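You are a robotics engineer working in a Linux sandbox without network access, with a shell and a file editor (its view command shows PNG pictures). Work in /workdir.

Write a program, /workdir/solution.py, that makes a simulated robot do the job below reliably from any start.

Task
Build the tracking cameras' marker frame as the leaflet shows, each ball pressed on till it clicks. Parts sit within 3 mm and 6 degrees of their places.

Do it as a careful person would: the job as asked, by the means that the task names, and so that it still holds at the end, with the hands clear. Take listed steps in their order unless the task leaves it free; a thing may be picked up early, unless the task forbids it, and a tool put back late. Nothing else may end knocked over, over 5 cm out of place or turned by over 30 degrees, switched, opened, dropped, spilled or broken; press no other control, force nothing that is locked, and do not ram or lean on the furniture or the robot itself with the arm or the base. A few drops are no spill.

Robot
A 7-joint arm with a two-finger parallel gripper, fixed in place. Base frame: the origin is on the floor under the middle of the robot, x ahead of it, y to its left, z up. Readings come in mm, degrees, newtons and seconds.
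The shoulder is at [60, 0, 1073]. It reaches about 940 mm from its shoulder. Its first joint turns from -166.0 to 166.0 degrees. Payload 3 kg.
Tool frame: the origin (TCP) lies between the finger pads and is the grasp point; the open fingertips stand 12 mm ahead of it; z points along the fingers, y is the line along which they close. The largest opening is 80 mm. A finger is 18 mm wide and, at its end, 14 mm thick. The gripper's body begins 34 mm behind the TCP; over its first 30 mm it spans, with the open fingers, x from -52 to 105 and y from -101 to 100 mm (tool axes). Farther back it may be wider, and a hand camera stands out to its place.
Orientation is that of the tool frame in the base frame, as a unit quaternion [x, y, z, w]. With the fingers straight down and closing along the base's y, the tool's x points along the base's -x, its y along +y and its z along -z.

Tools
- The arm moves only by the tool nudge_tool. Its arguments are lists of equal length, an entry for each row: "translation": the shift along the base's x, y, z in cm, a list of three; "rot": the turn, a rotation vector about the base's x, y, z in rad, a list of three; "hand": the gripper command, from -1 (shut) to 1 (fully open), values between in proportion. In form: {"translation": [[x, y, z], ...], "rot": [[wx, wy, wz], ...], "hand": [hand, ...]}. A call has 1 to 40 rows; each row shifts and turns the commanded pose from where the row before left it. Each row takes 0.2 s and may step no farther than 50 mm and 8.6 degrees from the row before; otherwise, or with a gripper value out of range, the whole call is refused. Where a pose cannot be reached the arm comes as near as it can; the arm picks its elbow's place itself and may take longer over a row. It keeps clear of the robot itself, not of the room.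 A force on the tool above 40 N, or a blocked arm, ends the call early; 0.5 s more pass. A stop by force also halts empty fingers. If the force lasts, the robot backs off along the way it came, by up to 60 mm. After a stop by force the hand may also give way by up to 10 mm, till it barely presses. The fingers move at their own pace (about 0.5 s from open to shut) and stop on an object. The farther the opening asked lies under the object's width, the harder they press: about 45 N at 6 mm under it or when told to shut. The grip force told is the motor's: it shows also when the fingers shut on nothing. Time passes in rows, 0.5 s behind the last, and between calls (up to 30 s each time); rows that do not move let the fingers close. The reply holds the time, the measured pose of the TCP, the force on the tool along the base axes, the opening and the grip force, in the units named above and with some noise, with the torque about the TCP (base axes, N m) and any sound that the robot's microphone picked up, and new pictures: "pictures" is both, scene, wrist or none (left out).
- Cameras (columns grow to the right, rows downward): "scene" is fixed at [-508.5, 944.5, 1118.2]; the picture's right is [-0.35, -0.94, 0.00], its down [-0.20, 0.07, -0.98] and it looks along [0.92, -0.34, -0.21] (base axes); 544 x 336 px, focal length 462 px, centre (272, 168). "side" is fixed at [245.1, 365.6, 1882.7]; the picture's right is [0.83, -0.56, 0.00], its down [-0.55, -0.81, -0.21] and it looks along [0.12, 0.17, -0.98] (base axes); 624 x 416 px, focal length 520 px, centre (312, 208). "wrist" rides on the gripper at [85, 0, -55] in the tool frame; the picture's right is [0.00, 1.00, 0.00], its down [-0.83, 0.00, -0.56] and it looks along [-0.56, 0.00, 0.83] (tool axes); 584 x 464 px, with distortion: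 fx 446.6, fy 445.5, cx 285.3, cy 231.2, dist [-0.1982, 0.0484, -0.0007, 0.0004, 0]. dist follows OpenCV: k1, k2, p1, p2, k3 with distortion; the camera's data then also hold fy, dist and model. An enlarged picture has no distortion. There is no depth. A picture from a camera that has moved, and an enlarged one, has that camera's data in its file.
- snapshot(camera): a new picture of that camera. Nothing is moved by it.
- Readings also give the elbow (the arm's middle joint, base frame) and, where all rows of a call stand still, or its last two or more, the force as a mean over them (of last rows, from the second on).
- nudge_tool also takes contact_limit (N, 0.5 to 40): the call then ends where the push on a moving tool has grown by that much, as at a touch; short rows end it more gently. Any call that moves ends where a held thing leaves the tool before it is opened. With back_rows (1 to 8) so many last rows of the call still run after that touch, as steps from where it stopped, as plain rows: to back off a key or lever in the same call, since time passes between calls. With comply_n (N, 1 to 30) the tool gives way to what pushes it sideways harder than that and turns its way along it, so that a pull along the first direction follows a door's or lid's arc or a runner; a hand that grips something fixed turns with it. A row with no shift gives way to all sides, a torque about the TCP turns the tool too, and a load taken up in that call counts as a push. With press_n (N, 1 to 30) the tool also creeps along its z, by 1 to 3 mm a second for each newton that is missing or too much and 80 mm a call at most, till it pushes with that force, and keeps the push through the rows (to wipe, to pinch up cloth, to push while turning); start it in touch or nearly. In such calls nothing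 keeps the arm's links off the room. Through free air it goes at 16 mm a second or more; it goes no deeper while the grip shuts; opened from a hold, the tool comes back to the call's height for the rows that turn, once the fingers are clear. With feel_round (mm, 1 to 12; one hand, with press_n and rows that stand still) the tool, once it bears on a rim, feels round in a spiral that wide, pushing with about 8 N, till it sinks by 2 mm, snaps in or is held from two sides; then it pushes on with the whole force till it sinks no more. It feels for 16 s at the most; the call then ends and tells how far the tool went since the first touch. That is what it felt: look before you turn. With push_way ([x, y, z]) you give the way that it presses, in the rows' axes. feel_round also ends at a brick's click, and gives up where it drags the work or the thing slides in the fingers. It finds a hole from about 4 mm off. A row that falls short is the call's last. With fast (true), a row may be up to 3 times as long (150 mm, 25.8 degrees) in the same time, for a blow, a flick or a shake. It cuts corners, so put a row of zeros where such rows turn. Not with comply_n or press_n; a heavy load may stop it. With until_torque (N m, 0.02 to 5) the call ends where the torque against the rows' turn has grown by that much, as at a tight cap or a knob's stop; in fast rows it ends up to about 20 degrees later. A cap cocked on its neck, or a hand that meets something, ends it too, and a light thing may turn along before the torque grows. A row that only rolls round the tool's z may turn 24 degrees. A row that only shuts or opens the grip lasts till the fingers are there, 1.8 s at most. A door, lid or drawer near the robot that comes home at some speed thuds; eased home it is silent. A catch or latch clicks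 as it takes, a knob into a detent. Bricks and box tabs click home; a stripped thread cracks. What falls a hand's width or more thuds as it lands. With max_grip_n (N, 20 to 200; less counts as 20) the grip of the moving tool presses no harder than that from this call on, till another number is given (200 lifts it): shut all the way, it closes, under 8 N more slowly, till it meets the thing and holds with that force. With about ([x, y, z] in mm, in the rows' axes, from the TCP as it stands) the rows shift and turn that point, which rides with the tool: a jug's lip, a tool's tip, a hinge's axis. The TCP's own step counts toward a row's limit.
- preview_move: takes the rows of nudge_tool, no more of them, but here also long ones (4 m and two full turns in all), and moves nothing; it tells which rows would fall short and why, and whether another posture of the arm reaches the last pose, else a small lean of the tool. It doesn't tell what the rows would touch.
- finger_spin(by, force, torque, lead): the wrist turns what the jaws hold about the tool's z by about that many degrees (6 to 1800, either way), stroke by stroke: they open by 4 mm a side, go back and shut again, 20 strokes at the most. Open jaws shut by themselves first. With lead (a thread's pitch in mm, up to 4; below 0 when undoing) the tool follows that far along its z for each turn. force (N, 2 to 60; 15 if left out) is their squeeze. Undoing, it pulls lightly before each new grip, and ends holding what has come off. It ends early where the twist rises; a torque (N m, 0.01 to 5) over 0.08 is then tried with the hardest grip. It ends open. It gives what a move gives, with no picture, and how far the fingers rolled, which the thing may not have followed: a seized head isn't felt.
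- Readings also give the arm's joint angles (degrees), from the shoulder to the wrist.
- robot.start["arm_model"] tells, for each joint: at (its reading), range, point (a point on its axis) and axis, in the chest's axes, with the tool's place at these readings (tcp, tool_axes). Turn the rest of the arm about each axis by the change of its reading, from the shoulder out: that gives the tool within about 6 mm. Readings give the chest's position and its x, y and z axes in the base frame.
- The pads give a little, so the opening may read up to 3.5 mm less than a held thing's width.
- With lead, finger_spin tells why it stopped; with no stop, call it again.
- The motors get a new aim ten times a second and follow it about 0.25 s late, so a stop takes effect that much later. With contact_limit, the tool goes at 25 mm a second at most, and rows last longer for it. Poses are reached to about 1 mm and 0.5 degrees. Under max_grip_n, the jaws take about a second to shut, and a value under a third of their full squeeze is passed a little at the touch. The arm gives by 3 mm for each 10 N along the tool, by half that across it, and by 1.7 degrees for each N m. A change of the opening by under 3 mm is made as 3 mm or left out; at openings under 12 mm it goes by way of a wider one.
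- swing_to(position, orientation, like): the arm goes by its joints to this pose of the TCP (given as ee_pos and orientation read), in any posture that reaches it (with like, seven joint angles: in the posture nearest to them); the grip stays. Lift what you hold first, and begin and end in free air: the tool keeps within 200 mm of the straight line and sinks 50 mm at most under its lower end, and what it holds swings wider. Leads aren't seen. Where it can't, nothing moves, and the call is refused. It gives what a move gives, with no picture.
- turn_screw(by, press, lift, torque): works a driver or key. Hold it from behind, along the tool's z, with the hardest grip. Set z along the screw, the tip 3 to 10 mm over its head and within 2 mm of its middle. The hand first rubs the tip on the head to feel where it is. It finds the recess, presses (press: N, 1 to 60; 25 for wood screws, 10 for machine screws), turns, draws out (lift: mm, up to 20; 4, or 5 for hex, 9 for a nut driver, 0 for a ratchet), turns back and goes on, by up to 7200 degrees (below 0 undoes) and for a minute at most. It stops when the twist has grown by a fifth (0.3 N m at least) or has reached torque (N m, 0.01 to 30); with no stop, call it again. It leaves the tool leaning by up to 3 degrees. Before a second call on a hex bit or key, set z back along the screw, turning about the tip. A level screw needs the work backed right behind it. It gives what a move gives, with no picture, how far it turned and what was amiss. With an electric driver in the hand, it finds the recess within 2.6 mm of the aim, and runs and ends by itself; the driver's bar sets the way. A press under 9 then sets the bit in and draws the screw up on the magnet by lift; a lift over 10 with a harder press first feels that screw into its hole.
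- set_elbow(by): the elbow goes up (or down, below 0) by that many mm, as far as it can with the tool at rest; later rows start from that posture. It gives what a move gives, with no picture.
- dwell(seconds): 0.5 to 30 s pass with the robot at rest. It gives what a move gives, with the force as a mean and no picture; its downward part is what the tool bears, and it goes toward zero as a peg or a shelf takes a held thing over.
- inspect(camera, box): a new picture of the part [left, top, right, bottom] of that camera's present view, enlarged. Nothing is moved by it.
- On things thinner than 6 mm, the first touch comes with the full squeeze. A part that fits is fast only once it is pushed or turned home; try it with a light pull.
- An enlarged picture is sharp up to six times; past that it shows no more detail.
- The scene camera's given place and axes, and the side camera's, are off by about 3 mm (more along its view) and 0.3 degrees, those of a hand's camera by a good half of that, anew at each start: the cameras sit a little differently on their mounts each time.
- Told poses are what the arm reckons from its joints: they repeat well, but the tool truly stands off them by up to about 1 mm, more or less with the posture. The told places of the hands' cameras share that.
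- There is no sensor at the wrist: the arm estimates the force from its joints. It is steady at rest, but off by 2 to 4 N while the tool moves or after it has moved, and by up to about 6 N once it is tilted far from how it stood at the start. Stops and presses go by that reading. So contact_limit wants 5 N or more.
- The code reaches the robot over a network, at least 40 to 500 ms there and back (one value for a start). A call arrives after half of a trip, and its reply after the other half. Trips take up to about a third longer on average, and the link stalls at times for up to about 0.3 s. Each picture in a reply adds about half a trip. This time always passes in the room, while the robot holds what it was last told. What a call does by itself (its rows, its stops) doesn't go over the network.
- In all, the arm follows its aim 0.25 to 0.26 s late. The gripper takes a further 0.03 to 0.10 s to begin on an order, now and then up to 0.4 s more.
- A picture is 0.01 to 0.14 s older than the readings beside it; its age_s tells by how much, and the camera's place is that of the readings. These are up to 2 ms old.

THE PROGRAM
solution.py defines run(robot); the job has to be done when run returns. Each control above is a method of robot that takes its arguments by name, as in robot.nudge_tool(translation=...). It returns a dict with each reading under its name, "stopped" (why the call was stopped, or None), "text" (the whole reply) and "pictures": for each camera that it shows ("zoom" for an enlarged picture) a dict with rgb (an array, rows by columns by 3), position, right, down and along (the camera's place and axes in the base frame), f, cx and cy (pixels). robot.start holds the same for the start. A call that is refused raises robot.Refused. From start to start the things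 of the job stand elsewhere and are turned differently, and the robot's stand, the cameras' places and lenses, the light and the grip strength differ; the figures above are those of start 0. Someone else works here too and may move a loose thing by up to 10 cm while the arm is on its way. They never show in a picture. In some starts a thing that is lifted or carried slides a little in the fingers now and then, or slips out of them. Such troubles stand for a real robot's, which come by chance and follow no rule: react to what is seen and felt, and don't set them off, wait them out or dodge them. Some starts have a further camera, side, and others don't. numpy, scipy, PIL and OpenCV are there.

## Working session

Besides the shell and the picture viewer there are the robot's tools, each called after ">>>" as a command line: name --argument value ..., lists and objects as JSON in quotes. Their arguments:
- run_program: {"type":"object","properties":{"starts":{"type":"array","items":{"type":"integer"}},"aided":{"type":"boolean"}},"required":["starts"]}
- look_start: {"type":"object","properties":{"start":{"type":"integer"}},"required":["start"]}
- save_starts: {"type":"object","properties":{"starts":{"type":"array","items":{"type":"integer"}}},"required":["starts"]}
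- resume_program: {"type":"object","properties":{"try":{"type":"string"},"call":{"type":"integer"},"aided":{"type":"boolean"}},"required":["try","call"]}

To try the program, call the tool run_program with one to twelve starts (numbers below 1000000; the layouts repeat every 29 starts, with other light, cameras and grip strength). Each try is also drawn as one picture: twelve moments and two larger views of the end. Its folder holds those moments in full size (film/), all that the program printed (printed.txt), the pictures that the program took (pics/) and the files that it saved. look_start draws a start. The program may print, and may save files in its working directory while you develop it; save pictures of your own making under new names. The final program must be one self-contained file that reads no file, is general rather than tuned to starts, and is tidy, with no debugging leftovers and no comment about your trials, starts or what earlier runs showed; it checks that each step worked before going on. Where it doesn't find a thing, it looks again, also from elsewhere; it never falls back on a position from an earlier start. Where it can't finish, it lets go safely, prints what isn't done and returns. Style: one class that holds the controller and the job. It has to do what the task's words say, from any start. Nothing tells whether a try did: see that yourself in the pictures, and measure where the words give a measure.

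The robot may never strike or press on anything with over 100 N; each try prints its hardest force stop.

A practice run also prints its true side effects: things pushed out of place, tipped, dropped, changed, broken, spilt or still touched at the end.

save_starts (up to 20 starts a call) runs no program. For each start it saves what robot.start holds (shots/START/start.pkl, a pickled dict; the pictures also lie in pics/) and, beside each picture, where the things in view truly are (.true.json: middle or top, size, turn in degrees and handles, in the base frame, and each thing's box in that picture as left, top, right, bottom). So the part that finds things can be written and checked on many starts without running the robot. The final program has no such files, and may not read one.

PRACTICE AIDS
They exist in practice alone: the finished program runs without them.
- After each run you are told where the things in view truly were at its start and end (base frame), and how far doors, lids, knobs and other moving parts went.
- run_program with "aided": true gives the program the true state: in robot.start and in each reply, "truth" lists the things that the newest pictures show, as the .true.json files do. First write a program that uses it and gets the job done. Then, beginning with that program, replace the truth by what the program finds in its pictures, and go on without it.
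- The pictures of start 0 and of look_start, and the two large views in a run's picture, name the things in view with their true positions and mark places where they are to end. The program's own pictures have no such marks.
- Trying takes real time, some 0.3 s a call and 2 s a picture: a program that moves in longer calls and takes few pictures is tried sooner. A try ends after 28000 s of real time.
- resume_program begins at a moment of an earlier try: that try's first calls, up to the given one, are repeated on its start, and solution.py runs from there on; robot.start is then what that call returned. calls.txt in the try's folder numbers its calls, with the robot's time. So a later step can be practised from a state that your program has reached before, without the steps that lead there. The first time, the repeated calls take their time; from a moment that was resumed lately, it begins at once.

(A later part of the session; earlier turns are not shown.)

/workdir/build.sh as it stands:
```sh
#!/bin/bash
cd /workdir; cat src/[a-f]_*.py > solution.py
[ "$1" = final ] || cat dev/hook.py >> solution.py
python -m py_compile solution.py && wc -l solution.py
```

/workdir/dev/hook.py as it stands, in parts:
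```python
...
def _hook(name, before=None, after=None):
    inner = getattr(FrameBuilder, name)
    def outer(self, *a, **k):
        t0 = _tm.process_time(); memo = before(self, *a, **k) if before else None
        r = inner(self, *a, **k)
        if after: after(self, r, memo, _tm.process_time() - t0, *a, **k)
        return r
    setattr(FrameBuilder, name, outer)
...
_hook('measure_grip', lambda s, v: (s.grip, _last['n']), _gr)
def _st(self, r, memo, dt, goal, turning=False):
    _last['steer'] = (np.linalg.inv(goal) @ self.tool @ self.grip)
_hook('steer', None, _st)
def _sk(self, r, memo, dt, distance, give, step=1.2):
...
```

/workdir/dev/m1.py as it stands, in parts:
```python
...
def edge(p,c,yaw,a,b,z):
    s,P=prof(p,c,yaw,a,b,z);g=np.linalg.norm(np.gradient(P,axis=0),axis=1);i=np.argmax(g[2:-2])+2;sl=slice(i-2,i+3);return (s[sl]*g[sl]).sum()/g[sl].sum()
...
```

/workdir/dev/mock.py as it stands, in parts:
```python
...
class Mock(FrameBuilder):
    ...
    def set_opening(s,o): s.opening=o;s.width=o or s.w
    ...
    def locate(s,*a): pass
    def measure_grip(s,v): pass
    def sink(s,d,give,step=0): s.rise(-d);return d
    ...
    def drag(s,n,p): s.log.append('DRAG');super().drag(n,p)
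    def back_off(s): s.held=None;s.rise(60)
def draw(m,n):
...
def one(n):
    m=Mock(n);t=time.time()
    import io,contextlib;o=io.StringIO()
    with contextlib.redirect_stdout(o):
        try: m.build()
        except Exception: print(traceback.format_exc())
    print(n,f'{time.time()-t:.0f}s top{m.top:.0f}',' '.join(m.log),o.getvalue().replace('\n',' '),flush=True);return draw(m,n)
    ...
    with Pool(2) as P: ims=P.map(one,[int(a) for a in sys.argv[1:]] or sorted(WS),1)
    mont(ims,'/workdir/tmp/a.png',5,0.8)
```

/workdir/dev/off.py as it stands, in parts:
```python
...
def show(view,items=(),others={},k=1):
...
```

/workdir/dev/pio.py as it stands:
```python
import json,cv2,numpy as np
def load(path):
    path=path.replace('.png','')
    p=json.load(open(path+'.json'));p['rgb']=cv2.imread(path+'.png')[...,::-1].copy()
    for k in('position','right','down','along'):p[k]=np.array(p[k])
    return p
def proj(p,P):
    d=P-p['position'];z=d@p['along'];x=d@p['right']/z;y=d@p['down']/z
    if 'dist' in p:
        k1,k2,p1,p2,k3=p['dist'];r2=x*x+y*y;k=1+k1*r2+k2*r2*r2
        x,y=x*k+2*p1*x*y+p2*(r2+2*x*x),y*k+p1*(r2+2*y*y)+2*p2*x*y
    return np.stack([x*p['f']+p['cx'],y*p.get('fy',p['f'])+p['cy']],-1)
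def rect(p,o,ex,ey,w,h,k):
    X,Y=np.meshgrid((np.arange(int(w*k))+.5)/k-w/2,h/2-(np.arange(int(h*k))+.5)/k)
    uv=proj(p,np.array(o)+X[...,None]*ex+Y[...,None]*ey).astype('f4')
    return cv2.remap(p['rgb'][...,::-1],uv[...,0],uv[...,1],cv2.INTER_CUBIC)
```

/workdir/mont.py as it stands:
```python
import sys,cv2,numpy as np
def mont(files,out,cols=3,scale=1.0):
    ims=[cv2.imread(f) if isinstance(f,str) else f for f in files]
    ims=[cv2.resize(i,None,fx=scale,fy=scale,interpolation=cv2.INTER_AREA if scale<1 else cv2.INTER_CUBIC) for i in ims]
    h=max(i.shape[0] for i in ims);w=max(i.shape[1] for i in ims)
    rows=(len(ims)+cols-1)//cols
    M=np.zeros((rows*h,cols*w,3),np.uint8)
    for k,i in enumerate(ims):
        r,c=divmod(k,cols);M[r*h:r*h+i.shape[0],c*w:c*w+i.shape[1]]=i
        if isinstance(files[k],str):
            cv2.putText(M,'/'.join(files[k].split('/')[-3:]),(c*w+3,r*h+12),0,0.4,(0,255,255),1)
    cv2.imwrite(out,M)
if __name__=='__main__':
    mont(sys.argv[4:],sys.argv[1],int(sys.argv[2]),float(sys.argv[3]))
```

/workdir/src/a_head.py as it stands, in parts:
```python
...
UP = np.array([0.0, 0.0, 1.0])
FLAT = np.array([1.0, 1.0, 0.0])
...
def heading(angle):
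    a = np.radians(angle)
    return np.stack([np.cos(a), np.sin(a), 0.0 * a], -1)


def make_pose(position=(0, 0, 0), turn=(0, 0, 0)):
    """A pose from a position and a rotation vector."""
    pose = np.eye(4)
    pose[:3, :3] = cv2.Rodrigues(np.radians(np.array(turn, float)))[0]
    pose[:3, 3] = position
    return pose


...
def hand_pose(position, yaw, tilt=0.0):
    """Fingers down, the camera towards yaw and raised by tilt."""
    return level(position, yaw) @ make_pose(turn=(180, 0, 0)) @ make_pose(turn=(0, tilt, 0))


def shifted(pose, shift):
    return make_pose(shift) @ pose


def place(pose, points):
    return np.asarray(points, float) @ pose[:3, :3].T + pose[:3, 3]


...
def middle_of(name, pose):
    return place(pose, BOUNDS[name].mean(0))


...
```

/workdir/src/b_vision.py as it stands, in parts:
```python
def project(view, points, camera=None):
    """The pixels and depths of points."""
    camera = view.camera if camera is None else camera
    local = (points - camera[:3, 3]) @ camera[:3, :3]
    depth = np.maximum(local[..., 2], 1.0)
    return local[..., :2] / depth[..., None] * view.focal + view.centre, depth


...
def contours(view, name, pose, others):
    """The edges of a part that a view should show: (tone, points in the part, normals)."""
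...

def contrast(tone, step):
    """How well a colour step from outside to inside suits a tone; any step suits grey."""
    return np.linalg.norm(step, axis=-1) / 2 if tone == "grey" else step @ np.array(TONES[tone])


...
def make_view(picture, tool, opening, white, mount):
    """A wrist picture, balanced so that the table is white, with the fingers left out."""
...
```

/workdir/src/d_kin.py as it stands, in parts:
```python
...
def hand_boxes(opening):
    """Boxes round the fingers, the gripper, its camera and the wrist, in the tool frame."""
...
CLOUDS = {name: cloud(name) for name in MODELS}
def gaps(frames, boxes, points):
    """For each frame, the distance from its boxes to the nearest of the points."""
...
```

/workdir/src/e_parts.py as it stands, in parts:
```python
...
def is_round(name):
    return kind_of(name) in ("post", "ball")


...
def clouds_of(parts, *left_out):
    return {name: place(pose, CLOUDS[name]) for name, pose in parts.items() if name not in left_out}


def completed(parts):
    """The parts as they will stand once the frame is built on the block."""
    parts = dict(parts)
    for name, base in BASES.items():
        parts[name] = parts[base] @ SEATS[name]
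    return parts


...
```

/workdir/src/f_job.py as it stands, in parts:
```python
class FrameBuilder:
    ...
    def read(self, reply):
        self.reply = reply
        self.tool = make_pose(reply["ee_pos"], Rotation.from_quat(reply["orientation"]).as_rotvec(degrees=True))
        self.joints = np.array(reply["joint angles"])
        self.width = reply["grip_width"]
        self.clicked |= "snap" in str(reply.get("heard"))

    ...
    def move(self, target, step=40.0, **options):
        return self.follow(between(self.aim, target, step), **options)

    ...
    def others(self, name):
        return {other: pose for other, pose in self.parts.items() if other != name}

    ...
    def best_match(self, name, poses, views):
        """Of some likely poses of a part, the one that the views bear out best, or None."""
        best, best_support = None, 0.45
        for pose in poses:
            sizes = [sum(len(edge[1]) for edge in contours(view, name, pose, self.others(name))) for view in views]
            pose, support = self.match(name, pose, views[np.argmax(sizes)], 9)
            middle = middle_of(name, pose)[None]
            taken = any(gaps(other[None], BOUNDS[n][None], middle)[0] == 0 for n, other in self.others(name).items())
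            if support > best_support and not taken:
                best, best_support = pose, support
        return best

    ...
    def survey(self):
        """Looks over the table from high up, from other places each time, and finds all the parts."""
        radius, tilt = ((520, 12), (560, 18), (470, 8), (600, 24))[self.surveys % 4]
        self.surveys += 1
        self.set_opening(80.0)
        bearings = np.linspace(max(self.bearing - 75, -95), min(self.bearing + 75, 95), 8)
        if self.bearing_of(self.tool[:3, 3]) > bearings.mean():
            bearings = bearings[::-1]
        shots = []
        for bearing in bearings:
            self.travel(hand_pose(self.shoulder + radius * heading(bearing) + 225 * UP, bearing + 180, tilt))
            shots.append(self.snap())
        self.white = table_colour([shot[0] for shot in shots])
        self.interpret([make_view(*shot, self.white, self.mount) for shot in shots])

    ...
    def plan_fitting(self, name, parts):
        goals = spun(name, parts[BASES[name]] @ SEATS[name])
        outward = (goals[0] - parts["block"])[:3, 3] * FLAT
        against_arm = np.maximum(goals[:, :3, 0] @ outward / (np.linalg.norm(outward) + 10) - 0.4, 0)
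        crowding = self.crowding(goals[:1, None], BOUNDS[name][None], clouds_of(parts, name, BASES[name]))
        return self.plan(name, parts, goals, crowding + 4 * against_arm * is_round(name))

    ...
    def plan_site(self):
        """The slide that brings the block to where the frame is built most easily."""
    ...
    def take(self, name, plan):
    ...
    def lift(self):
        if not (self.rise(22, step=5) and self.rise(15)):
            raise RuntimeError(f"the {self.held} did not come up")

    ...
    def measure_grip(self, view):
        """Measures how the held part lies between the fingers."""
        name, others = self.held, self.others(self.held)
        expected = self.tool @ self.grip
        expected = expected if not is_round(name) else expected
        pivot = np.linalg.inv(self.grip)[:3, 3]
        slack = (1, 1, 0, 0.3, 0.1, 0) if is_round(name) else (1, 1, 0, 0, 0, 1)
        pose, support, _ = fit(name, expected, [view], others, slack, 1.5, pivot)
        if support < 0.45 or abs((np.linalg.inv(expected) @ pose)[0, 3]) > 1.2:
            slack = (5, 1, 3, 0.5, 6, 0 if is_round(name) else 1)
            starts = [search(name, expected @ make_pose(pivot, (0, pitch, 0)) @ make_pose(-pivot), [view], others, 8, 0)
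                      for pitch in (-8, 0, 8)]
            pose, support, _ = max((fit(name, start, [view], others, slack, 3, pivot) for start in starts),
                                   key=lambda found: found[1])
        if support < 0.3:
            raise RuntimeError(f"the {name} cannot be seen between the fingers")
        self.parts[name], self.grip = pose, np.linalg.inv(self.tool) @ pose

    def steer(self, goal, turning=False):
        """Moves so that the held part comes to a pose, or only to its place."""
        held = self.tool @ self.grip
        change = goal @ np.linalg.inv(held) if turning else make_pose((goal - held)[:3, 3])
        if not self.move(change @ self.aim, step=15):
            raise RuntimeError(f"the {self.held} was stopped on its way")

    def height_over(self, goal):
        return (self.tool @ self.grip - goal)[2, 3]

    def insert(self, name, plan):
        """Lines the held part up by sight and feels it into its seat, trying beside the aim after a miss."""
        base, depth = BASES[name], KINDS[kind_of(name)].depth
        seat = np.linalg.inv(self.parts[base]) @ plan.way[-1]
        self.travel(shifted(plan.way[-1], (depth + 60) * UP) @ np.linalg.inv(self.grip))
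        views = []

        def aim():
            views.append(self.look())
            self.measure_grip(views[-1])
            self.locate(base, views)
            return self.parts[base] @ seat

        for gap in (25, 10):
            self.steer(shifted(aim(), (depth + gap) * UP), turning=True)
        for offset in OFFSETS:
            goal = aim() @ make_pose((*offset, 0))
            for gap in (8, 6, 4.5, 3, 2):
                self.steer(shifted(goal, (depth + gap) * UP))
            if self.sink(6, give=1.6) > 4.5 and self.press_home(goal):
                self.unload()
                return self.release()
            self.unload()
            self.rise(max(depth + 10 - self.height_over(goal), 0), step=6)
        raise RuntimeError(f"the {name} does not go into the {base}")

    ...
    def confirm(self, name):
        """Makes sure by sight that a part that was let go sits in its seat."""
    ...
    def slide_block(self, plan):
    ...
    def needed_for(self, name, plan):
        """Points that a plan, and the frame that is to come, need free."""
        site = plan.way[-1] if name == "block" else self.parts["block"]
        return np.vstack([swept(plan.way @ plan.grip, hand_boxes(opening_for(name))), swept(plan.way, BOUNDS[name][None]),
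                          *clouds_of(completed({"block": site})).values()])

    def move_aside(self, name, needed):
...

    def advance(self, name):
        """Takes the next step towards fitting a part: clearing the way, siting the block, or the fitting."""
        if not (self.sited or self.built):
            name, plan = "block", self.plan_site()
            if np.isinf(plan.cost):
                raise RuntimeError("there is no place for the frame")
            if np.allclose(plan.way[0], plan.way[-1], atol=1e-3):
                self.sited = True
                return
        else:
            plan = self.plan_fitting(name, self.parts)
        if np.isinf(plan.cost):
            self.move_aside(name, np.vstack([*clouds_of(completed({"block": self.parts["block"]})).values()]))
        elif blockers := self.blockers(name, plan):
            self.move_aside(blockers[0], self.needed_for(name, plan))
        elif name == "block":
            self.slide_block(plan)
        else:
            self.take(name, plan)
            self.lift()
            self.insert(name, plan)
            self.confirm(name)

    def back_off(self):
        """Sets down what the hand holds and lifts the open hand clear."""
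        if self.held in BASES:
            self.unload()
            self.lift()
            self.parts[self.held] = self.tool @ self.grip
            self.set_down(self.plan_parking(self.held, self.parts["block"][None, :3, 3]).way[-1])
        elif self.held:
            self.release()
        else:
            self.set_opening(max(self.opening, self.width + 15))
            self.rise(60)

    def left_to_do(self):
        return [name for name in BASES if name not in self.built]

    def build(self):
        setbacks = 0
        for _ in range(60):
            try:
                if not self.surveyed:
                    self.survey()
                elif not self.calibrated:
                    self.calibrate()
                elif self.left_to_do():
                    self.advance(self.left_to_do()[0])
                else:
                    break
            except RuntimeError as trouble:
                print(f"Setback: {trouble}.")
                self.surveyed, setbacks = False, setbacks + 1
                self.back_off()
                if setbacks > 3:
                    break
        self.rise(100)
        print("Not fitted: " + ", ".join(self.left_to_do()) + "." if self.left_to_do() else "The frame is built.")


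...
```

```bash
cd /workdir; python - <<'E'
s=open('src/f_job.py').read()
s=s.replace("((520, 12), (560, 18), (470, 8), (600, 24))[self.surveys % 4]","((520, 12), (560, 18), (470, 8))[self.surveys % 3]")
s=s.replace("self.set_opening(max(self.opening, self.width + 15))","self.set_opening(min(max(self.opening, self.width + 15), 80.0))")
s=s.replace('''        expected = expected if not is_round(name) else expected
''','''        if outline_size(view, name, expected, others) < 25:
            return
''')
s=s.replace('''            sizes = [sum(len(edge[1]) for edge in contours(view, name, pose, self.others(name))) for view in views]
''','''            sizes = [outline_size(view, name, pose, self.others(name)) for view in views]
''')
a=s.index("    def steer(");b=s.index("    def height_over")
s=s[:a]+'''    def steer(self, goal):
        """Moves so that the held part comes to a pose."""
        if not self.move(goal @ np.linalg.inv(self.tool @ self.grip) @ self.aim, step=15):
            raise RuntimeError(f"the {self.held} was stopped on its way")

    def trim(self, goal):
        """The arm settles in small jerks, so it is rocked a little till the held part rests on its aim."""
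        for count in range(14):
            spot = (self.tool @ self.grip)[:3, 3]
            miss = goal[:3, 3] - spot
            if np.linalg.norm(miss * (1, 1, 0.2)) < 0.22:
                break
            gain = 1.0 if np.linalg.norm(miss * FLAT) > 0.8 else np.array([0.4, 0.4, 1.0])
            self.move(make_pose(spot + gain * miss, 0.1 * heading(137 * count)) @ shifted(self.aim, -spot), step=6)

'''+s[b:]
s=s.replace(", turning=True)",")")
s=s.replace('''            for gap in (8, 6, 4.5, 3, 2):
                self.steer(shifted(goal, (depth + gap) * UP))
''','''            self.trim(shifted(goal, (depth + 2) * UP))
''')
a=s.index("    def advance(");b=s.index("    def back_off")
s=s[:a]+'''    def make_way(self, name, plan):
        """Moves aside a loose part that is in a plan's way; tells whether there was one."""
        blockers = self.blockers(name, plan)
        if blockers:
            self.move_aside(blockers[0], self.needed_for(name, plan))
        return bool(blockers)

    def site_block(self):
        plan = self.plan_site()
        if np.isinf(plan.cost):
            raise RuntimeError("there is no place for the frame")
        if np.allclose(plan.way[0], plan.way[-1], atol=1e-3):
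            self.sited = True
        elif not self.make_way("block", plan):
            self.slide_block(plan)

    def advance(self, name):
        """Fits a part, or first brings nearer what could not be taken, or clears the way."""
        frame, parts = completed({"block": self.parts["block"]}), dict(self.parts)
        for part in self.left_to_do()[:2 if name == "red arm" else 1]:
            if np.isinf(self.plan_fitting(part, parts).cost):
                return self.move_aside(part, np.vstack([*clouds_of(frame).values()]))
            parts[part] = frame[part]
        plan = self.plan_fitting(name, self.parts)
        if not self.make_way(name, plan):
            self.take(name, plan)
            self.lift()
            self.insert(name, plan)
            self.confirm(name)

'''+s[b:]
s=s.replace('''                elif self.left_to_do():
''','''                elif not (self.sited or self.built):
                    self.site_block()
                elif self.left_to_do():
''')
open('src/f_job.py','w').write(s)
s=open('src/b_vision.py').read()
s=s.replace('''def contrast(''','''def outline_size(view, name, pose, others):
    return sum(len(points) for _, points, _ in contours(view, name, pose, others))


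def contrast(''')
open('src/b_vision.py','w').write(s)
s=open('dev/hook.py').read()
s=s.replace('''def _st(self, r, memo, dt, goal, turning=False):''','''def _st(self, r, memo, dt, goal):''').replace("_hook('steer', None, _st)","_hook('trim', None, _st)")
open('dev/hook.py','w').write(s)
E
./build.sh; cd dev; python - <<'E'
from off import *
L=pickle.load(open('/workdir/runs/014_start1/log.pkl','rb'))['worlds'][-1][1]['leaflet']
for z in (990,960,930,915):
    T=hand_pose(np.array([60,0,0])+720*heading(50)+z*UP,170,10);print(z,gaps(T[None],hand_boxes(80),place(L,CLOUDS['leaflet'])))
E
sed -i 's/    def measure_grip(s,v): pass/    def measure_grip(s,v): pass\n    def trim(s,g): s.steer(g)/' mock.py; OMP_NUM_THREADS=1 timeout 550 python mock.py 0 4 6 14 16 28
```

```text
1438 solution.py
990 [17.86]
960 [9.66]
930 [3.26]
915 [0.]
4 32s top181 block:10.5/t0 DRAG greena:1.1/t35 redarm:0.3/t10 greena:2.3/t-10 bluepo:0.1/t10 greenp:0.0/t10 redpos:0.1/t10 firstb:0.5/t10 second:0.5/t10 thirdb:0.7/t10 The frame is built. 
0 34s top182 block:10.8/t0 DRAG greena:0.1/t20 redarm:0.8/t10 greena:0.2/t10 bluepo:0.1/t10 greenp:0.0/t10 redpos:0.1/t10 firstb:0.5/t10 second:0.5/t10 thirdb:0.8/t10 The frame is built. 
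14 37s top181 block:12.7/t0 DRAG greena:1.9/t35 redarm:0.7/t22 greena:3.5/t22 bluepo:0.1/t10 greenp:0.0/t10 redpos:0.1/t10 firstb:0.7/t10 second:0.5/t10 thirdb:0.7/t10 The frame is built. 
6 56s top189 block:23.7/t0 redarm:9.0/t-10 PARK DRAG greena:3.7/t35 DRAG greena:14.4/t35 block:22.4/t0 DRAG greena:7.0/t20 block:30.6/t0 greena:2.0/t10 PARK redarm:1.2/t10 greena:2.0/t0 bluepo:0.1/t10 greenp:0.0/t10 redpos:1.7/t30 firstb:0.8/t10 second:0.5/t10 thirdb:0.7/t10 The frame is built. 
16 32s top191 block:10.8/t0 DRAG greena:0.2/t35 redarm:0.4/t22 greena:0.6/t10 bluepo:0.1/t10 greenp:0.0/t10 redpos:0.9/t20 firstb:0.6/t10 second:0.5/t10 thirdb:0.7/t10 The frame is built. 
28 31s top180 DRAG greena:0.4/t35 block:10.1/t0 greena:1.5/t10 PARK redarm:0.5/t0 greena:0.2/t10 bluepo:0.1/t10 greenp:0.0/t10 redpos:0.1/t10 firstb:0.5/t10 second:0.5/t10 thirdb:0.7/t10 The frame is built. 
```

>>> run_program --starts '[1,10,23]' --aided true

```text
start 1: the program ran to its end; ended at 448 s after 318 calls; force stops 0; side effects: none; picture: runs/016_start1/film.png
truly, at the start (base frame, mm): corner block middle [473.0, 378.0, 784.0], turned 56.0 degrees; red arm middle [279.0, 519.0, 784.0], turned 147.0 degrees; green arm middle [485.0, 516.0, 784.0], turned -48.0 degrees; green post middle [689.0, 343.0, 823.0], turned -10.0 degrees; blue post middle [743.0, 334.0, 838.0], turned -10.0 degrees; red post middle [633.0, 116.0, 805.0], turned 73.0 degrees; marker ball middle [787.0, 265.0, 811.0], turned -10.0 degrees; marker ball middle [733.0, 275.0, 811.0], turned -10.0 degrees; marker ball middle [679.0, 284.0, 811.0], turned -10.0 degrees; marker holder middle [738.0, 304.0, 788.0], turned -10.0 degrees
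truly, at the end (base frame, mm): corner block middle [471.0, 340.0, 784.0], turned 43.0 degrees; red arm middle [550.0, 412.0, 784.0], turned 43.0 degrees; green arm middle [413.0, 404.0, 784.0], turned 133.0 degrees; green post middle [380.0, 440.0, 821.0], turned 102.0 degrees; blue post middle [471.0, 340.0, 836.0], turned 117.0 degrees; red post middle [509.0, 288.0, 782.0], turned -180.0 degrees; marker ball middle [787.0, 265.0, 811.0], turned -10.0 degrees; marker ball middle [733.0, 275.0, 811.0], turned -10.0 degrees; marker ball middle [717.0, 347.0, 807.0], turned -14.0 degrees
46
[342 p56] TAKE ('green post',) cost 0.0 cpu 0.0 grip [ 0.  0. 67.] tilt 10 [691.98 343.36] 110 -> [379.16 439.8 ] -137
[345 p57]    loc green post 1 d [ 0.9   2.44 -0.01] -0.00 sup 0.94 z 5.97
[349 p58]    loc green post 2 d [-0.16  0.03 -0.34] -0.00 sup 0.72 z 5.63
[351 p58]    width 16.1 F [0.1, -1.2, 1.0] q [27 45  0 86 14 49 88]
[356 p59]    grip green post d [ 0.44 -0.58 -0.  ] [-0.04 -0.   -0.  ] sup 0.87 tcp [-0.31  0.15 67.  ] 
[356 p59]    loc green arm 1 d [ 0.05 -0.74  0.25] 0.08 sup 0.82 z -0.08
[358 p60]    grip green post d [ 0.07  0.03 -0.  ] [ 0.01 -0.   -0.  ] sup 0.95 tcp [-0.38  0.13 67.  ] 
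[358 p60]    loc green arm 2 d [-0.07  0.11  0.37] 0.06 sup 0.78 z 0.29
[359 p61]    grip green post d [0. 0. 0.] [ 0. -0. -0.] sup 0.78 tcp [-0.38  0.13 67.  ] 
[359 p61]    loc green arm 3 d [ 0.1   0.19 -0.11] -0.00 sup 0.75 z 0.18
[376 p61]    sink 6.1/6.0 lag 0.2 F [0.8, -1.2, 0.1] drift [0.2 0.1] from [-0.26 -0.04  0.69] [-0.05  0.   -0.16]
[383 p61]    sink 13.3/15.6 lag 2.9 F [-0.5, -1.3, 8.1] drift [-0.1  0.2]
[383 p61]    home True over -0.7 [-0.5, -1.3, 8.1] None
[387 p62]    loc green post 1 d [ 0.66  0.19 -0.03] -0.00 sup 0.98 z 3.76
[387 p62] TAKE ('red post',) cost 0.1 cpu 0.0 grip [ 0.  0. 42.] tilt 10 [634.6  115.77] 105 -> [600.4  459.43] -137
[391 p63]    loc red post 1 d [ 0.62  1.27 -0.15] 0.00 sup 1.00 z -0.16
[395 p64]    loc red post 2 d [-0.55  0.3  -0.93] 0.00 sup 0.94 z -1.09
[398 p64]    width 16.1 F [-0.2, 0.0, 3.1] q [  9  30   1 118  17  34  70]
Setback: the red post has left the fingers.
[415 p67]    swing True [ 505.26  268.49 1297.9 ] [ 31.1    4.91   0.    76.65  -0.   110.44   0.  ] [ 38.7   4.9  -8.1  76.7   0.6 110.5  -0.7]
[418 p69]    swing True [ 569.56 -103.78 1297.9 ] [-11.5    4.91   0.    76.65  -0.   110.44   0.  ] [ -0.4   5.1 -12.2  76.5   1.2 110.7  -0.8]
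[423 p71]    swing True [ 364.91 -421.33 1297.9 ] [-54.1    4.91   0.    76.65  -0.   110.44   0.  ] [-43.9   4.8 -11.   76.9   0.8 110.3  -0.7]
Setback: not in sight: third ball.
Setback: not in sight: third ball.
[447 p80]    STOP None None [0.5, 0.6, 0.9] [  0.01  -2.07 -32.  ] ['out of reach, approached as far as the arm can: row 2 (row 2: the arm is stretched; short by 31.0 mm and 0.0 degrees)']
[448 p80]    STOP None None [0.4, 0.6, 0.8] [  0.    0.  -99.8] ['out of reach, approached as far as the arm can: row 1 (row 1: the arm is stretched; short by 34.0 mm and 0.0 degrees)']
Not fitted: red post, first ball, second ball, third ball.
cpu 73

start 10: the program ran to its end; ended at 388 s after 216 calls; force stops 0; side effects: none; picture: runs/016_start10/film.png
truly, at the start (base frame, mm): corner block middle [567.0, 37.0, 784.0], turned 56.0 degrees; red arm middle [569.0, 461.0, 784.0], turned -163.0 degrees; green arm middle [595.0, 275.0, 784.0], turned 38.0 degrees; green post middle [590.0, -152.0, 823.0], turned -99.0 degrees; blue post middle [582.0, -207.0, 838.0], turned -99.0 degrees; red post middle [826.0, -70.0, 805.0], turned 169.0 degrees; marker ball middle [514.0, -252.0, 811.0], turned -99.0 degrees; marker ball middle [522.0, -198.0, 811.0], turned -99.0 degrees; marker ball middle [531.0, -143.0, 811.0], turned -99.0 degrees; marker holder middle [552.0, -202.0, 788.0], turned -99.0 degrees
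truly, at the end (base frame, mm): corner block middle [654.0, 49.0, 784.0], turned 74.0 degrees; red arm middle [684.0, 151.0, 784.0], turned 73.0 degrees; green arm middle [570.0, 73.0, 784.0], turned 164.0 degrees; green post middle [590.0, -152.0, 823.0], turned -99.0 degrees; blue post middle [648.0, -17.0, 796.0], turned 161.0 degrees; red post middle [826.0, -70.0, 805.0], turned 169.0 degrees; marker ball middle [514.0, -252.0, 811.0], turned -99.0 degrees; marker ball middle [522.0, -198.0, 811.0], turned -99.0 degrees; marker ball middle [531.0, -143.0, 811.0], turned -99.0 degrees
] [ 0.   -0.   -0.05] sup 1.00 tcp [53.88 -0.58 15.34] 
[255 p47]    loc block 3 d [-0.24 -0.19  0.19] 0.02 sup 0.90 z 0.03
[266 p47]    sink 6.2/6.0 lag -0.7 F [0.6, -0.7, -0.9] drift [-0.4 -0.1] from [ 0.05 -0.21 -0.01] [-0.13  0.41 -0.15]
[275 p47]    sink 15.4/18.8 lag 1.9 F [0.3, -0.5, 2.2] drift [0.1 0.5]
[275 p47]    home True over 0.2 [0.3, -0.5, 2.2] None
[281 p48]    loc red arm 1 d [ 0.09 -0.17 -0.05] -0.09 sup 0.94 z 0.22
[281 p48] TAKE ('green arm',) cost 0.5 cpu 0.0 grip [54.  0. 16.] tilt 10 [545.33 237.4 ] 38 -> [630.08  55.05] 164
[283 p49]    loc green arm 1 d [-0.83 -0.57 -0.05] 0.12 sup 0.92 z -0.12
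[288 p50]    loc green arm 2 d [ 0.21  0.05 -0.09] -0.05 sup 0.89 z -0.21
[290 p50]    width 25.8 F [-0.9, -2.2, 4.7] q [ 26  37   2 109  -4  45  -7]
[296 p51]    grip green arm d [0.04 0.31 0.  ] [ 0.   -0.   -0.06] sup 0.96 tcp [53.99 -0.49 15.85] 
[296 p51]    loc block 1 d [ 0.24  0.05 -0.07] -0.06 sup 0.84 z -0.05
[298 p52]    grip green arm d [-0.03  0.    0.  ] [-0.    0.    0.03] sup 1.00 tcp [54.03 -0.52 15.85] 
[298 p52]    loc block 2 d [ 0.09 -0.07  0.04] -0.01 sup 0.85 z -0.01
[300 p53]    grip green arm d [ 0.01 -0.02 -0.  ] [ 0.   -0.    0.04] sup 0.99 tcp [54.02 -0.55 15.85] 
[300 p53]    loc block 3 d [ 0.06 -0.08 -0.17] 0.01 sup 0.87 z -0.18
[322 p53]    sink 7.1/6.0 lag -0.2 F [1.8, -1.0, -1.6] drift [ 0.5 -0.4] from [ 0.48 -0.27 -0.26] [-0.25  0.03  0.29]
[331 p53]    sink 14.7/17.6 lag 3.1 F [-0.7, -2.0, 5.2] drift [-0.2  0.2]
[331 p53]    home True over -0.0 [-0.7, -2.0, 5.2] None
[336 p54]    loc green arm 1 d [ 0.4  -0.39 -0.16] -0.05 sup 1.00 z -0.28
[336 p54] TAKE ('blue post',) cost 0.1 cpu 0.0 grip [ 0.  0. 97.] tilt 10 [ 581.46 -206.84] -99 -> [653.6  48.6] 89
[340 p55]    loc blue post 1 d [-0.34 -0.12 -0.12] -0.00 sup 1.00 z 5.72
[345 p56]    loc blue post 2 d [-0.58  0.28 -0.9 ] -0.00 sup 0.99 z 4.82
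[348 p56]    width 16.3 F [0.7, -2.7, 0.9] q [-19  18  -1 126 -17  34 -88]
Setback: the blue post has left the fingers.
Setback: not in sight: blue post.
[387 p64]    STOP None None [0.8, -0.6, -1.1] [  0.21   0.27 -34.5 ] ['out of reach, approached as far as the arm can: row 1 (row 1: the arm is stretched; short by 4.0 mm and 0.0 degrees)']
[388 p64]    STOP None None [0.5, -0.6, -1.1] [  0.2   0.3 -98.5] ['out of reach, approached as far as the arm can: row 1 (row 1: the arm is stretched; short by 32.0 mm and 0.0 degrees)']
Not fitted: blue post, green post, red post, first ball, second ball, third ball.
cpu 91

start 23: the program ran to its end; ended at 513 s after 394 calls; force stops 0; side effects: none; picture: runs/016_start23/film.png
truly, at the start (base frame, mm): corner block middle [606.0, 431.0, 784.0], turned 98.0 degrees; red arm middle [251.0, 639.0, 784.0], turned 112.0 degrees; green arm middle [324.0, 700.0, 784.0], turned -29.0 degrees; green post middle [755.0, 351.0, 823.0], turned -43.0 degrees; blue post middle [795.0, 314.0, 838.0], turned -43.0 degrees; red post middle [635.0, 247.0, 805.0], turned 73.0 degrees; marker ball middle [794.0, 232.0, 811.0], turned -43.0 degrees; marker ball middle [754.0, 270.0, 811.0], turned -43.0 degrees; marker ball middle [714.0, 308.0, 811.0], turned -43.0 degrees
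truly, at the end (base frame, mm): corner block middle [605.0, 451.0, 784.0], turned 126.0 degrees; red arm middle [543.0, 538.0, 784.0], turned 126.0 degrees; green arm middle [535.0, 400.0, 784.0], turned -144.0 degrees; green post middle [495.0, 372.0, 821.0], turned -99.0 degrees; blue post middle [605.0, 452.0, 836.0], turned 81.0 degrees; red post middle [503.0, 595.0, 809.0], turned -87.0 degrees; marker ball middle [503.0, 595.0, 849.0], turned -69.0 degrees; marker ball middle [605.0, 452.0, 904.0], turned 141.0 degrees; marker ball middle [495.0, 372.0, 874.0], turned -54.0 degrees; charging plug middle [665.0, 648.0, 778.0], turned 141.0 degrees; leaflet middle [505.0, 862.0, 907.0], turned -36.0 degrees
.8 F [0.6, -0.5, 3.4] drift [-0.2 -0.3] from [-0.16 -0.38  0.11] [ 0.15 -0.04  0.49]
[428 p60]    home True over 1.5 [-1.1, -0.7, 12.5] snap
[434 p61]    loc first ball 1 d [ 0.22 -0.71  0.08] -0.00 sup 0.97 z 115.91
[434 p61] TAKE ('second ball',) cost 0.5 cpu 0.0 grip [ 0.  0. 19.] tilt 10 [714.08 308.31] -43 -> [494.3  372.09] -54
[440 p62]    loc second ball 1 d [ 0.2  -0.2   0.05] -0.00 sup 1.00 z 21.90
[444 p63]    loc second ball 2 d [ 0.5  -0.26  1.14] -0.00 sup 0.91 z 23.04
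[447 p63]    width 22.8 F [-0.1, -1.1, -0.2] q [  26   48    0   86  -14   43 -100]
[452 p64]    grip second ball d [-0.55  0.28 -0.  ] [ 0.01 -0.01 -0.  ] sup 1.00 tcp [ 0.58  0.02 19.53] 
[452 p64]    loc green post 1 d [-0.36  1.21 -0.04] -0.00 sup 0.95 z 3.12
[453 p65]    grip second ball d [-0.01 -0.01 -0.  ] [ 0.01 -0.01  0.  ] sup 1.00 tcp [ 0.6   0.04 19.53] 
[453 p65]    loc green post 2 d [-0.05 -0.44 -0.47] -0.00 sup 0.98 z 2.65
[455 p66]    grip second ball d [ 0.01 -0.01 -0.  ] [ 0.   -0.01  0.  ] sup 1.00 tcp [ 0.6   0.05 19.53] 
[455 p66]    loc green post 3 d [-0.18 -0.49 -0.49] -0.00 sup 0.97 z 2.16
[462 p66]    sink 4.7/6.0 lag 2.7 F [-1.7, 0.1, 7.6] drift [0.1 0. ] from [ 0.12 -0.12  0.28] [-0.02 -0.06 -0.44]
[466 p66]    home True over 2.6 [-2.3, -1.0, 14.9] snap
[471 p67]    loc second ball 1 d [ 1.02  1.15 -0.  ] 0.00 sup 0.90 z 85.85
[471 p67] TAKE ('third ball',) cost 0.7 cpu 0.0 grip [ 0.  0. 19.] tilt 10 [794.67 232.58] -28 -> [502.06 594.29] -54
[474 p68]    loc third ball 1 d [-0.43 -0.33  0.09] -0.00 sup 1.00 z 21.94
[478 p69]    loc third ball 2 d [ 0.34 -0.12  0.92] -0.00 sup 0.99 z 22.86
[481 p69]    width 22.4 F [-0.6, -0.6, 0.3] q [  18   55    0   74  -10   45 -126]
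[488 p70]    grip third ball d [-0.33 -0.75 -0.  ] [-0.02 -0.01 -0.  ] sup 1.00 tcp [ 0.24  0.1  19.31] 
[488 p70]    loc red post 1 d [ 0.08 -0.56 -0.01] 0.00 sup 1.00 z 3.14
[490 p71]    grip third ball d [ 0.01 -0.02 -0.  ] [-0.   -0.01  0.  ] sup 1.00 tcp [ 0.23  0.13 19.31] 
[490 p71]    loc red post 2 d [ 0.08 -0.04  0.04] 0.00 sup 0.93 z 3.18
[492 p72]    grip third ball d [ 0.  0. -0.] [-0.   -0.01  0.  ] sup 0.98 tcp [ 0.24  0.12 19.31] 
[492 p72]    loc red post 3 d [ 0.25  0.14 -0.2 ] 0.00 sup 1.00 z 2.98
[500 p72]    sink 4.9/6.0 lag 2.4 F [0.0, -1.5, 5.2] drift [-0.2  0.5] from [-0.01 -0.08 -0.12] [-0.19 -0.12 -0.  ]
[506 p72]    home True over 1.7 [-1.9, -4.0, 16.8] snap
[511 p73]    loc third ball 1 d [0.76 0.46 0.04] 0.00 sup 0.81 z 60.80
The frame is built.
cpu 52
```

```bash
cd /workdir; for s in 1 10 23; do echo == $s; grep -n "Setback\|sink [0-9.]*/6\|LOOSE\|STOP\|CALIB" runs/016_start$s/printed.txt | cut -c1-170; done; grep -n -B3 -A3 "left the tool\|no longer\|thud\|slip" runs/016_start1/calls.txt | cut -c1-250 | head -30; sed -n '296,303p' runs/016_start1/calls.txt | cut -c1-300
```

```text
== 1
12:[64 p14] CALIB table 775.22 sup 0.93 mount [ 0.45 -0.7  -0.79] [-0.03  0.01 -0.  ]
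24:Setback: the red arm has left the fingers.
42:[236 p43]    sink 7.0/6.0 lag 0.1 F [1.9, 2.4, -0.9] drift [-0.6 -0.4] from [ 0.06 -0.07  0.03] [-0.16  0.05 -0.07]
56:[287 p49]    sink 6.8/6.0 lag -0.0 F [0.6, 0.1, -0.4] drift [ 0.1 -0.6] from [ 0.12 -0.34  0.14] [ 0.23  0.25 -0.04]
70:[331 p55]    sink 6.9/6.0 lag 0.3 F [0.5, -1.3, 0.6] drift [ 0.2 -0.2] from [0.07 0.16 0.42] [-0.07 -0.37  0.01]
84:[376 p61]    sink 6.1/6.0 lag 0.2 F [0.8, -1.2, 0.1] drift [0.2 0.1] from [-0.26 -0.04  0.69] [-0.05  0.   -0.16]
92:Setback: the red post has left the fingers.
96:Setback: not in sight: third ball.
97:Setback: not in sight: third ball.
98:[447 p80]    STOP None None [0.5, 0.6, 0.9] [  0.01  -2.07 -32.  ] ['out of reach, approached as far as the arm can: row 2 (row 2: the arm is stretched; short by 31.0 
99:[448 p80]    STOP None None [0.4, 0.6, 0.8] [  0.    0.  -99.8] ['out of reach, approached as far as the arm can: row 1 (row 1: the arm is stretched; short by 34.0 mm 
== 10
11:[66 p14] CALIB table 774.72 sup 0.90 mount [ 0.42  1.97 -0.43] [-0.11 -0.   -0.  ]
16:Setback: the block is not where it was.
23:Setback: the red arm has left the fingers.
39:[266 p47]    sink 6.2/6.0 lag -0.7 F [0.6, -0.7, -0.9] drift [-0.4 -0.1] from [ 0.05 -0.21 -0.01] [-0.13  0.41 -0.15]
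53:[322 p53]    sink 7.1/6.0 lag -0.2 F [1.8, -1.0, -1.6] drift [ 0.5 -0.4] from [ 0.48 -0.27 -0.26] [-0.25  0.03  0.29]
61:Setback: the blue post has left the fingers.
62:Setback: not in sight: blue post.
63:[387 p64]    STOP None None [0.8, -0.6, -1.1] [  0.21   0.27 -34.5 ] ['out of reach, approached as far as the arm can: row 1 (row 1: the arm is stretched; short by 4.0
64:[388 p64]    STOP None None [0.5, -0.6, -1.1] [  0.2   0.3 -98.5] ['out of reach, approached as far as the arm can: row 1 (row 1: the arm is stretched; short by 32.0 m
== 23
12:[56 p14] CALIB table 775.33 sup 0.95 mount [ 0.78 -0.11 -0.32] [-0.07  0.03  0.01]
31:[157 p30]    sink 7.3/6.0 lag 0.1 F [-0.8, -0.7, -2.9] drift [0.2 0.2] from [0.06 0.66 0.06] [0.05 0.1  0.16]
45:[206 p36]    sink 7.1/6.0 lag 0.3 F [0.4, -1.8, -0.5] drift [-0.1  0. ] from [-0.11 -0.04 -0.46] [-0.5  -0.22  0.24]
59:[260 p42]    sink 6.4/6.0 lag -0.4 F [-1.3, 0.2, 0.2] drift [0.2 0.2] from [-0.19 -0.03 -0.28] [ 0.08  0.03 -0.26]
73:[314 p48]    sink 7.0/6.0 lag -0.4 F [0.2, -0.7, -1.6] drift [-0.5 -0.3] from [ 0.51  0.23 -0.13] [ 0.08 -0.35  0.2 ]
87:[368 p54]    sink 7.2/6.0 lag 0.2 F [-1.2, -1.5, 0.8] drift [-0.1  0.3] from [ 0.15 -0.05  0.38] [-0.03  0.16  0.01]
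101:[423 p60]    sink 5.5/6.0 lag 2.8 F [0.6, -0.5, 3.4] drift [-0.2 -0.3] from [-0.16 -0.38  0.11] [ 0.15 -0.04  0.49]
114:[462 p66]    sink 4.7/6.0 lag 2.7 F [-1.7, 0.1, 7.6] drift [0.1 0. ] from [ 0.12 -0.12  0.28] [-0.02 -0.06 -0.44]
127:[500 p72]    sink 4.9/6.0 lag 2.4 F [0.0, -1.5, 5.2] drift [-0.2  0.5] from [-0.01 -0.08 -0.12] [-0.19 -0.12 -0.  ]
296 421.3 s swing_to
297 421.5 s snapshot
298 422.9 s swing_to
299 423.1 s snapshot
300 428.2 s nudge_tool
301 429.4 s swing_to
302 429.6 s snapshot
303 431.2 s swing_to
```

View /workdir/runs/016_start1/film.png

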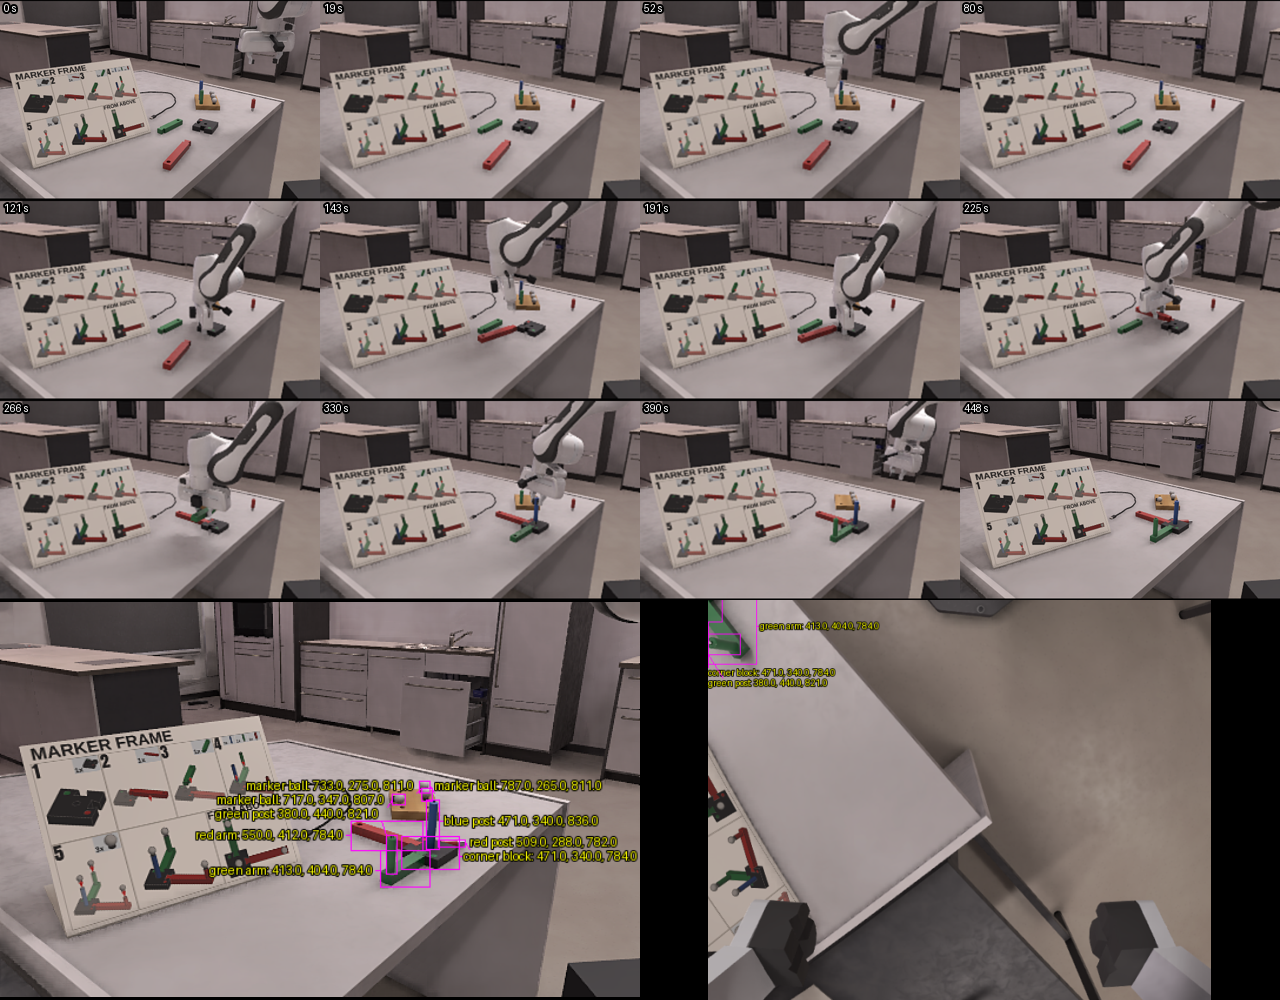

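```bash
cd /workdir/dev; cat >> off.py <<'E'
def runlog(d):
    d=d if d.startswith('/') else '/workdir/runs/'+d
    L=pickle.load(open(d+'/log.pkl','rb'))['log'];F=sorted(glob.glob(d+'/pics/*_wrist.png'),key=lambda f:int(f.split('/')[-1].split('_')[0]));F=F[len(F)-len(L):]
    for e,f in zip(L,F): e['file']=f
    return L
def vw(e,white=None):
    p=dict(e['picture'],rgb=cv2.imread(e['file'])[...,::-1].copy())
    return make_view(p,e['tool'],e['width'],e['white'] if e['white'] is not None else white,e['mount'])
def crop(im,view,P,half,k,size=300):
    px,d=project(view,np.array(P));h=int(half*view.focal/d*k);return cv2.resize(cv2.getRectSubPix(im,(2*h,2*h),tuple(map(float,px*k))),(size,size),interpolation=cv2.INTER_AREA)
E
cat > t6.py <<'E'
from off import *
L=runlog('016_start23');ims=[]
for n in (37,38,40,49,50,52,53,55,56,58,59,60,65,66,71):
    e=L[n];v=vw(e);parts=dict(e['parts']);items=[(a[1],a[2]) for a in e['notes']];parts.update(items)
    nm,P=items[0];c=middle_of(nm,P);half=28 if 'ball' in nm else 45
    if 'ball' in nm and len(items)>1: c=c-UP*15;half=32
    if nm=='blue post': c=c+UP*10
    ims.append(crop(show(v,items,parts,2),v,c,half,2));cv2.putText(ims[-1],str(n),(5,20),0,0.6,(0,255,255),2)
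mont(ims,'/workdir/tmp/a.png',5,1)
E
python t6.py
```

```text
(no output)
```

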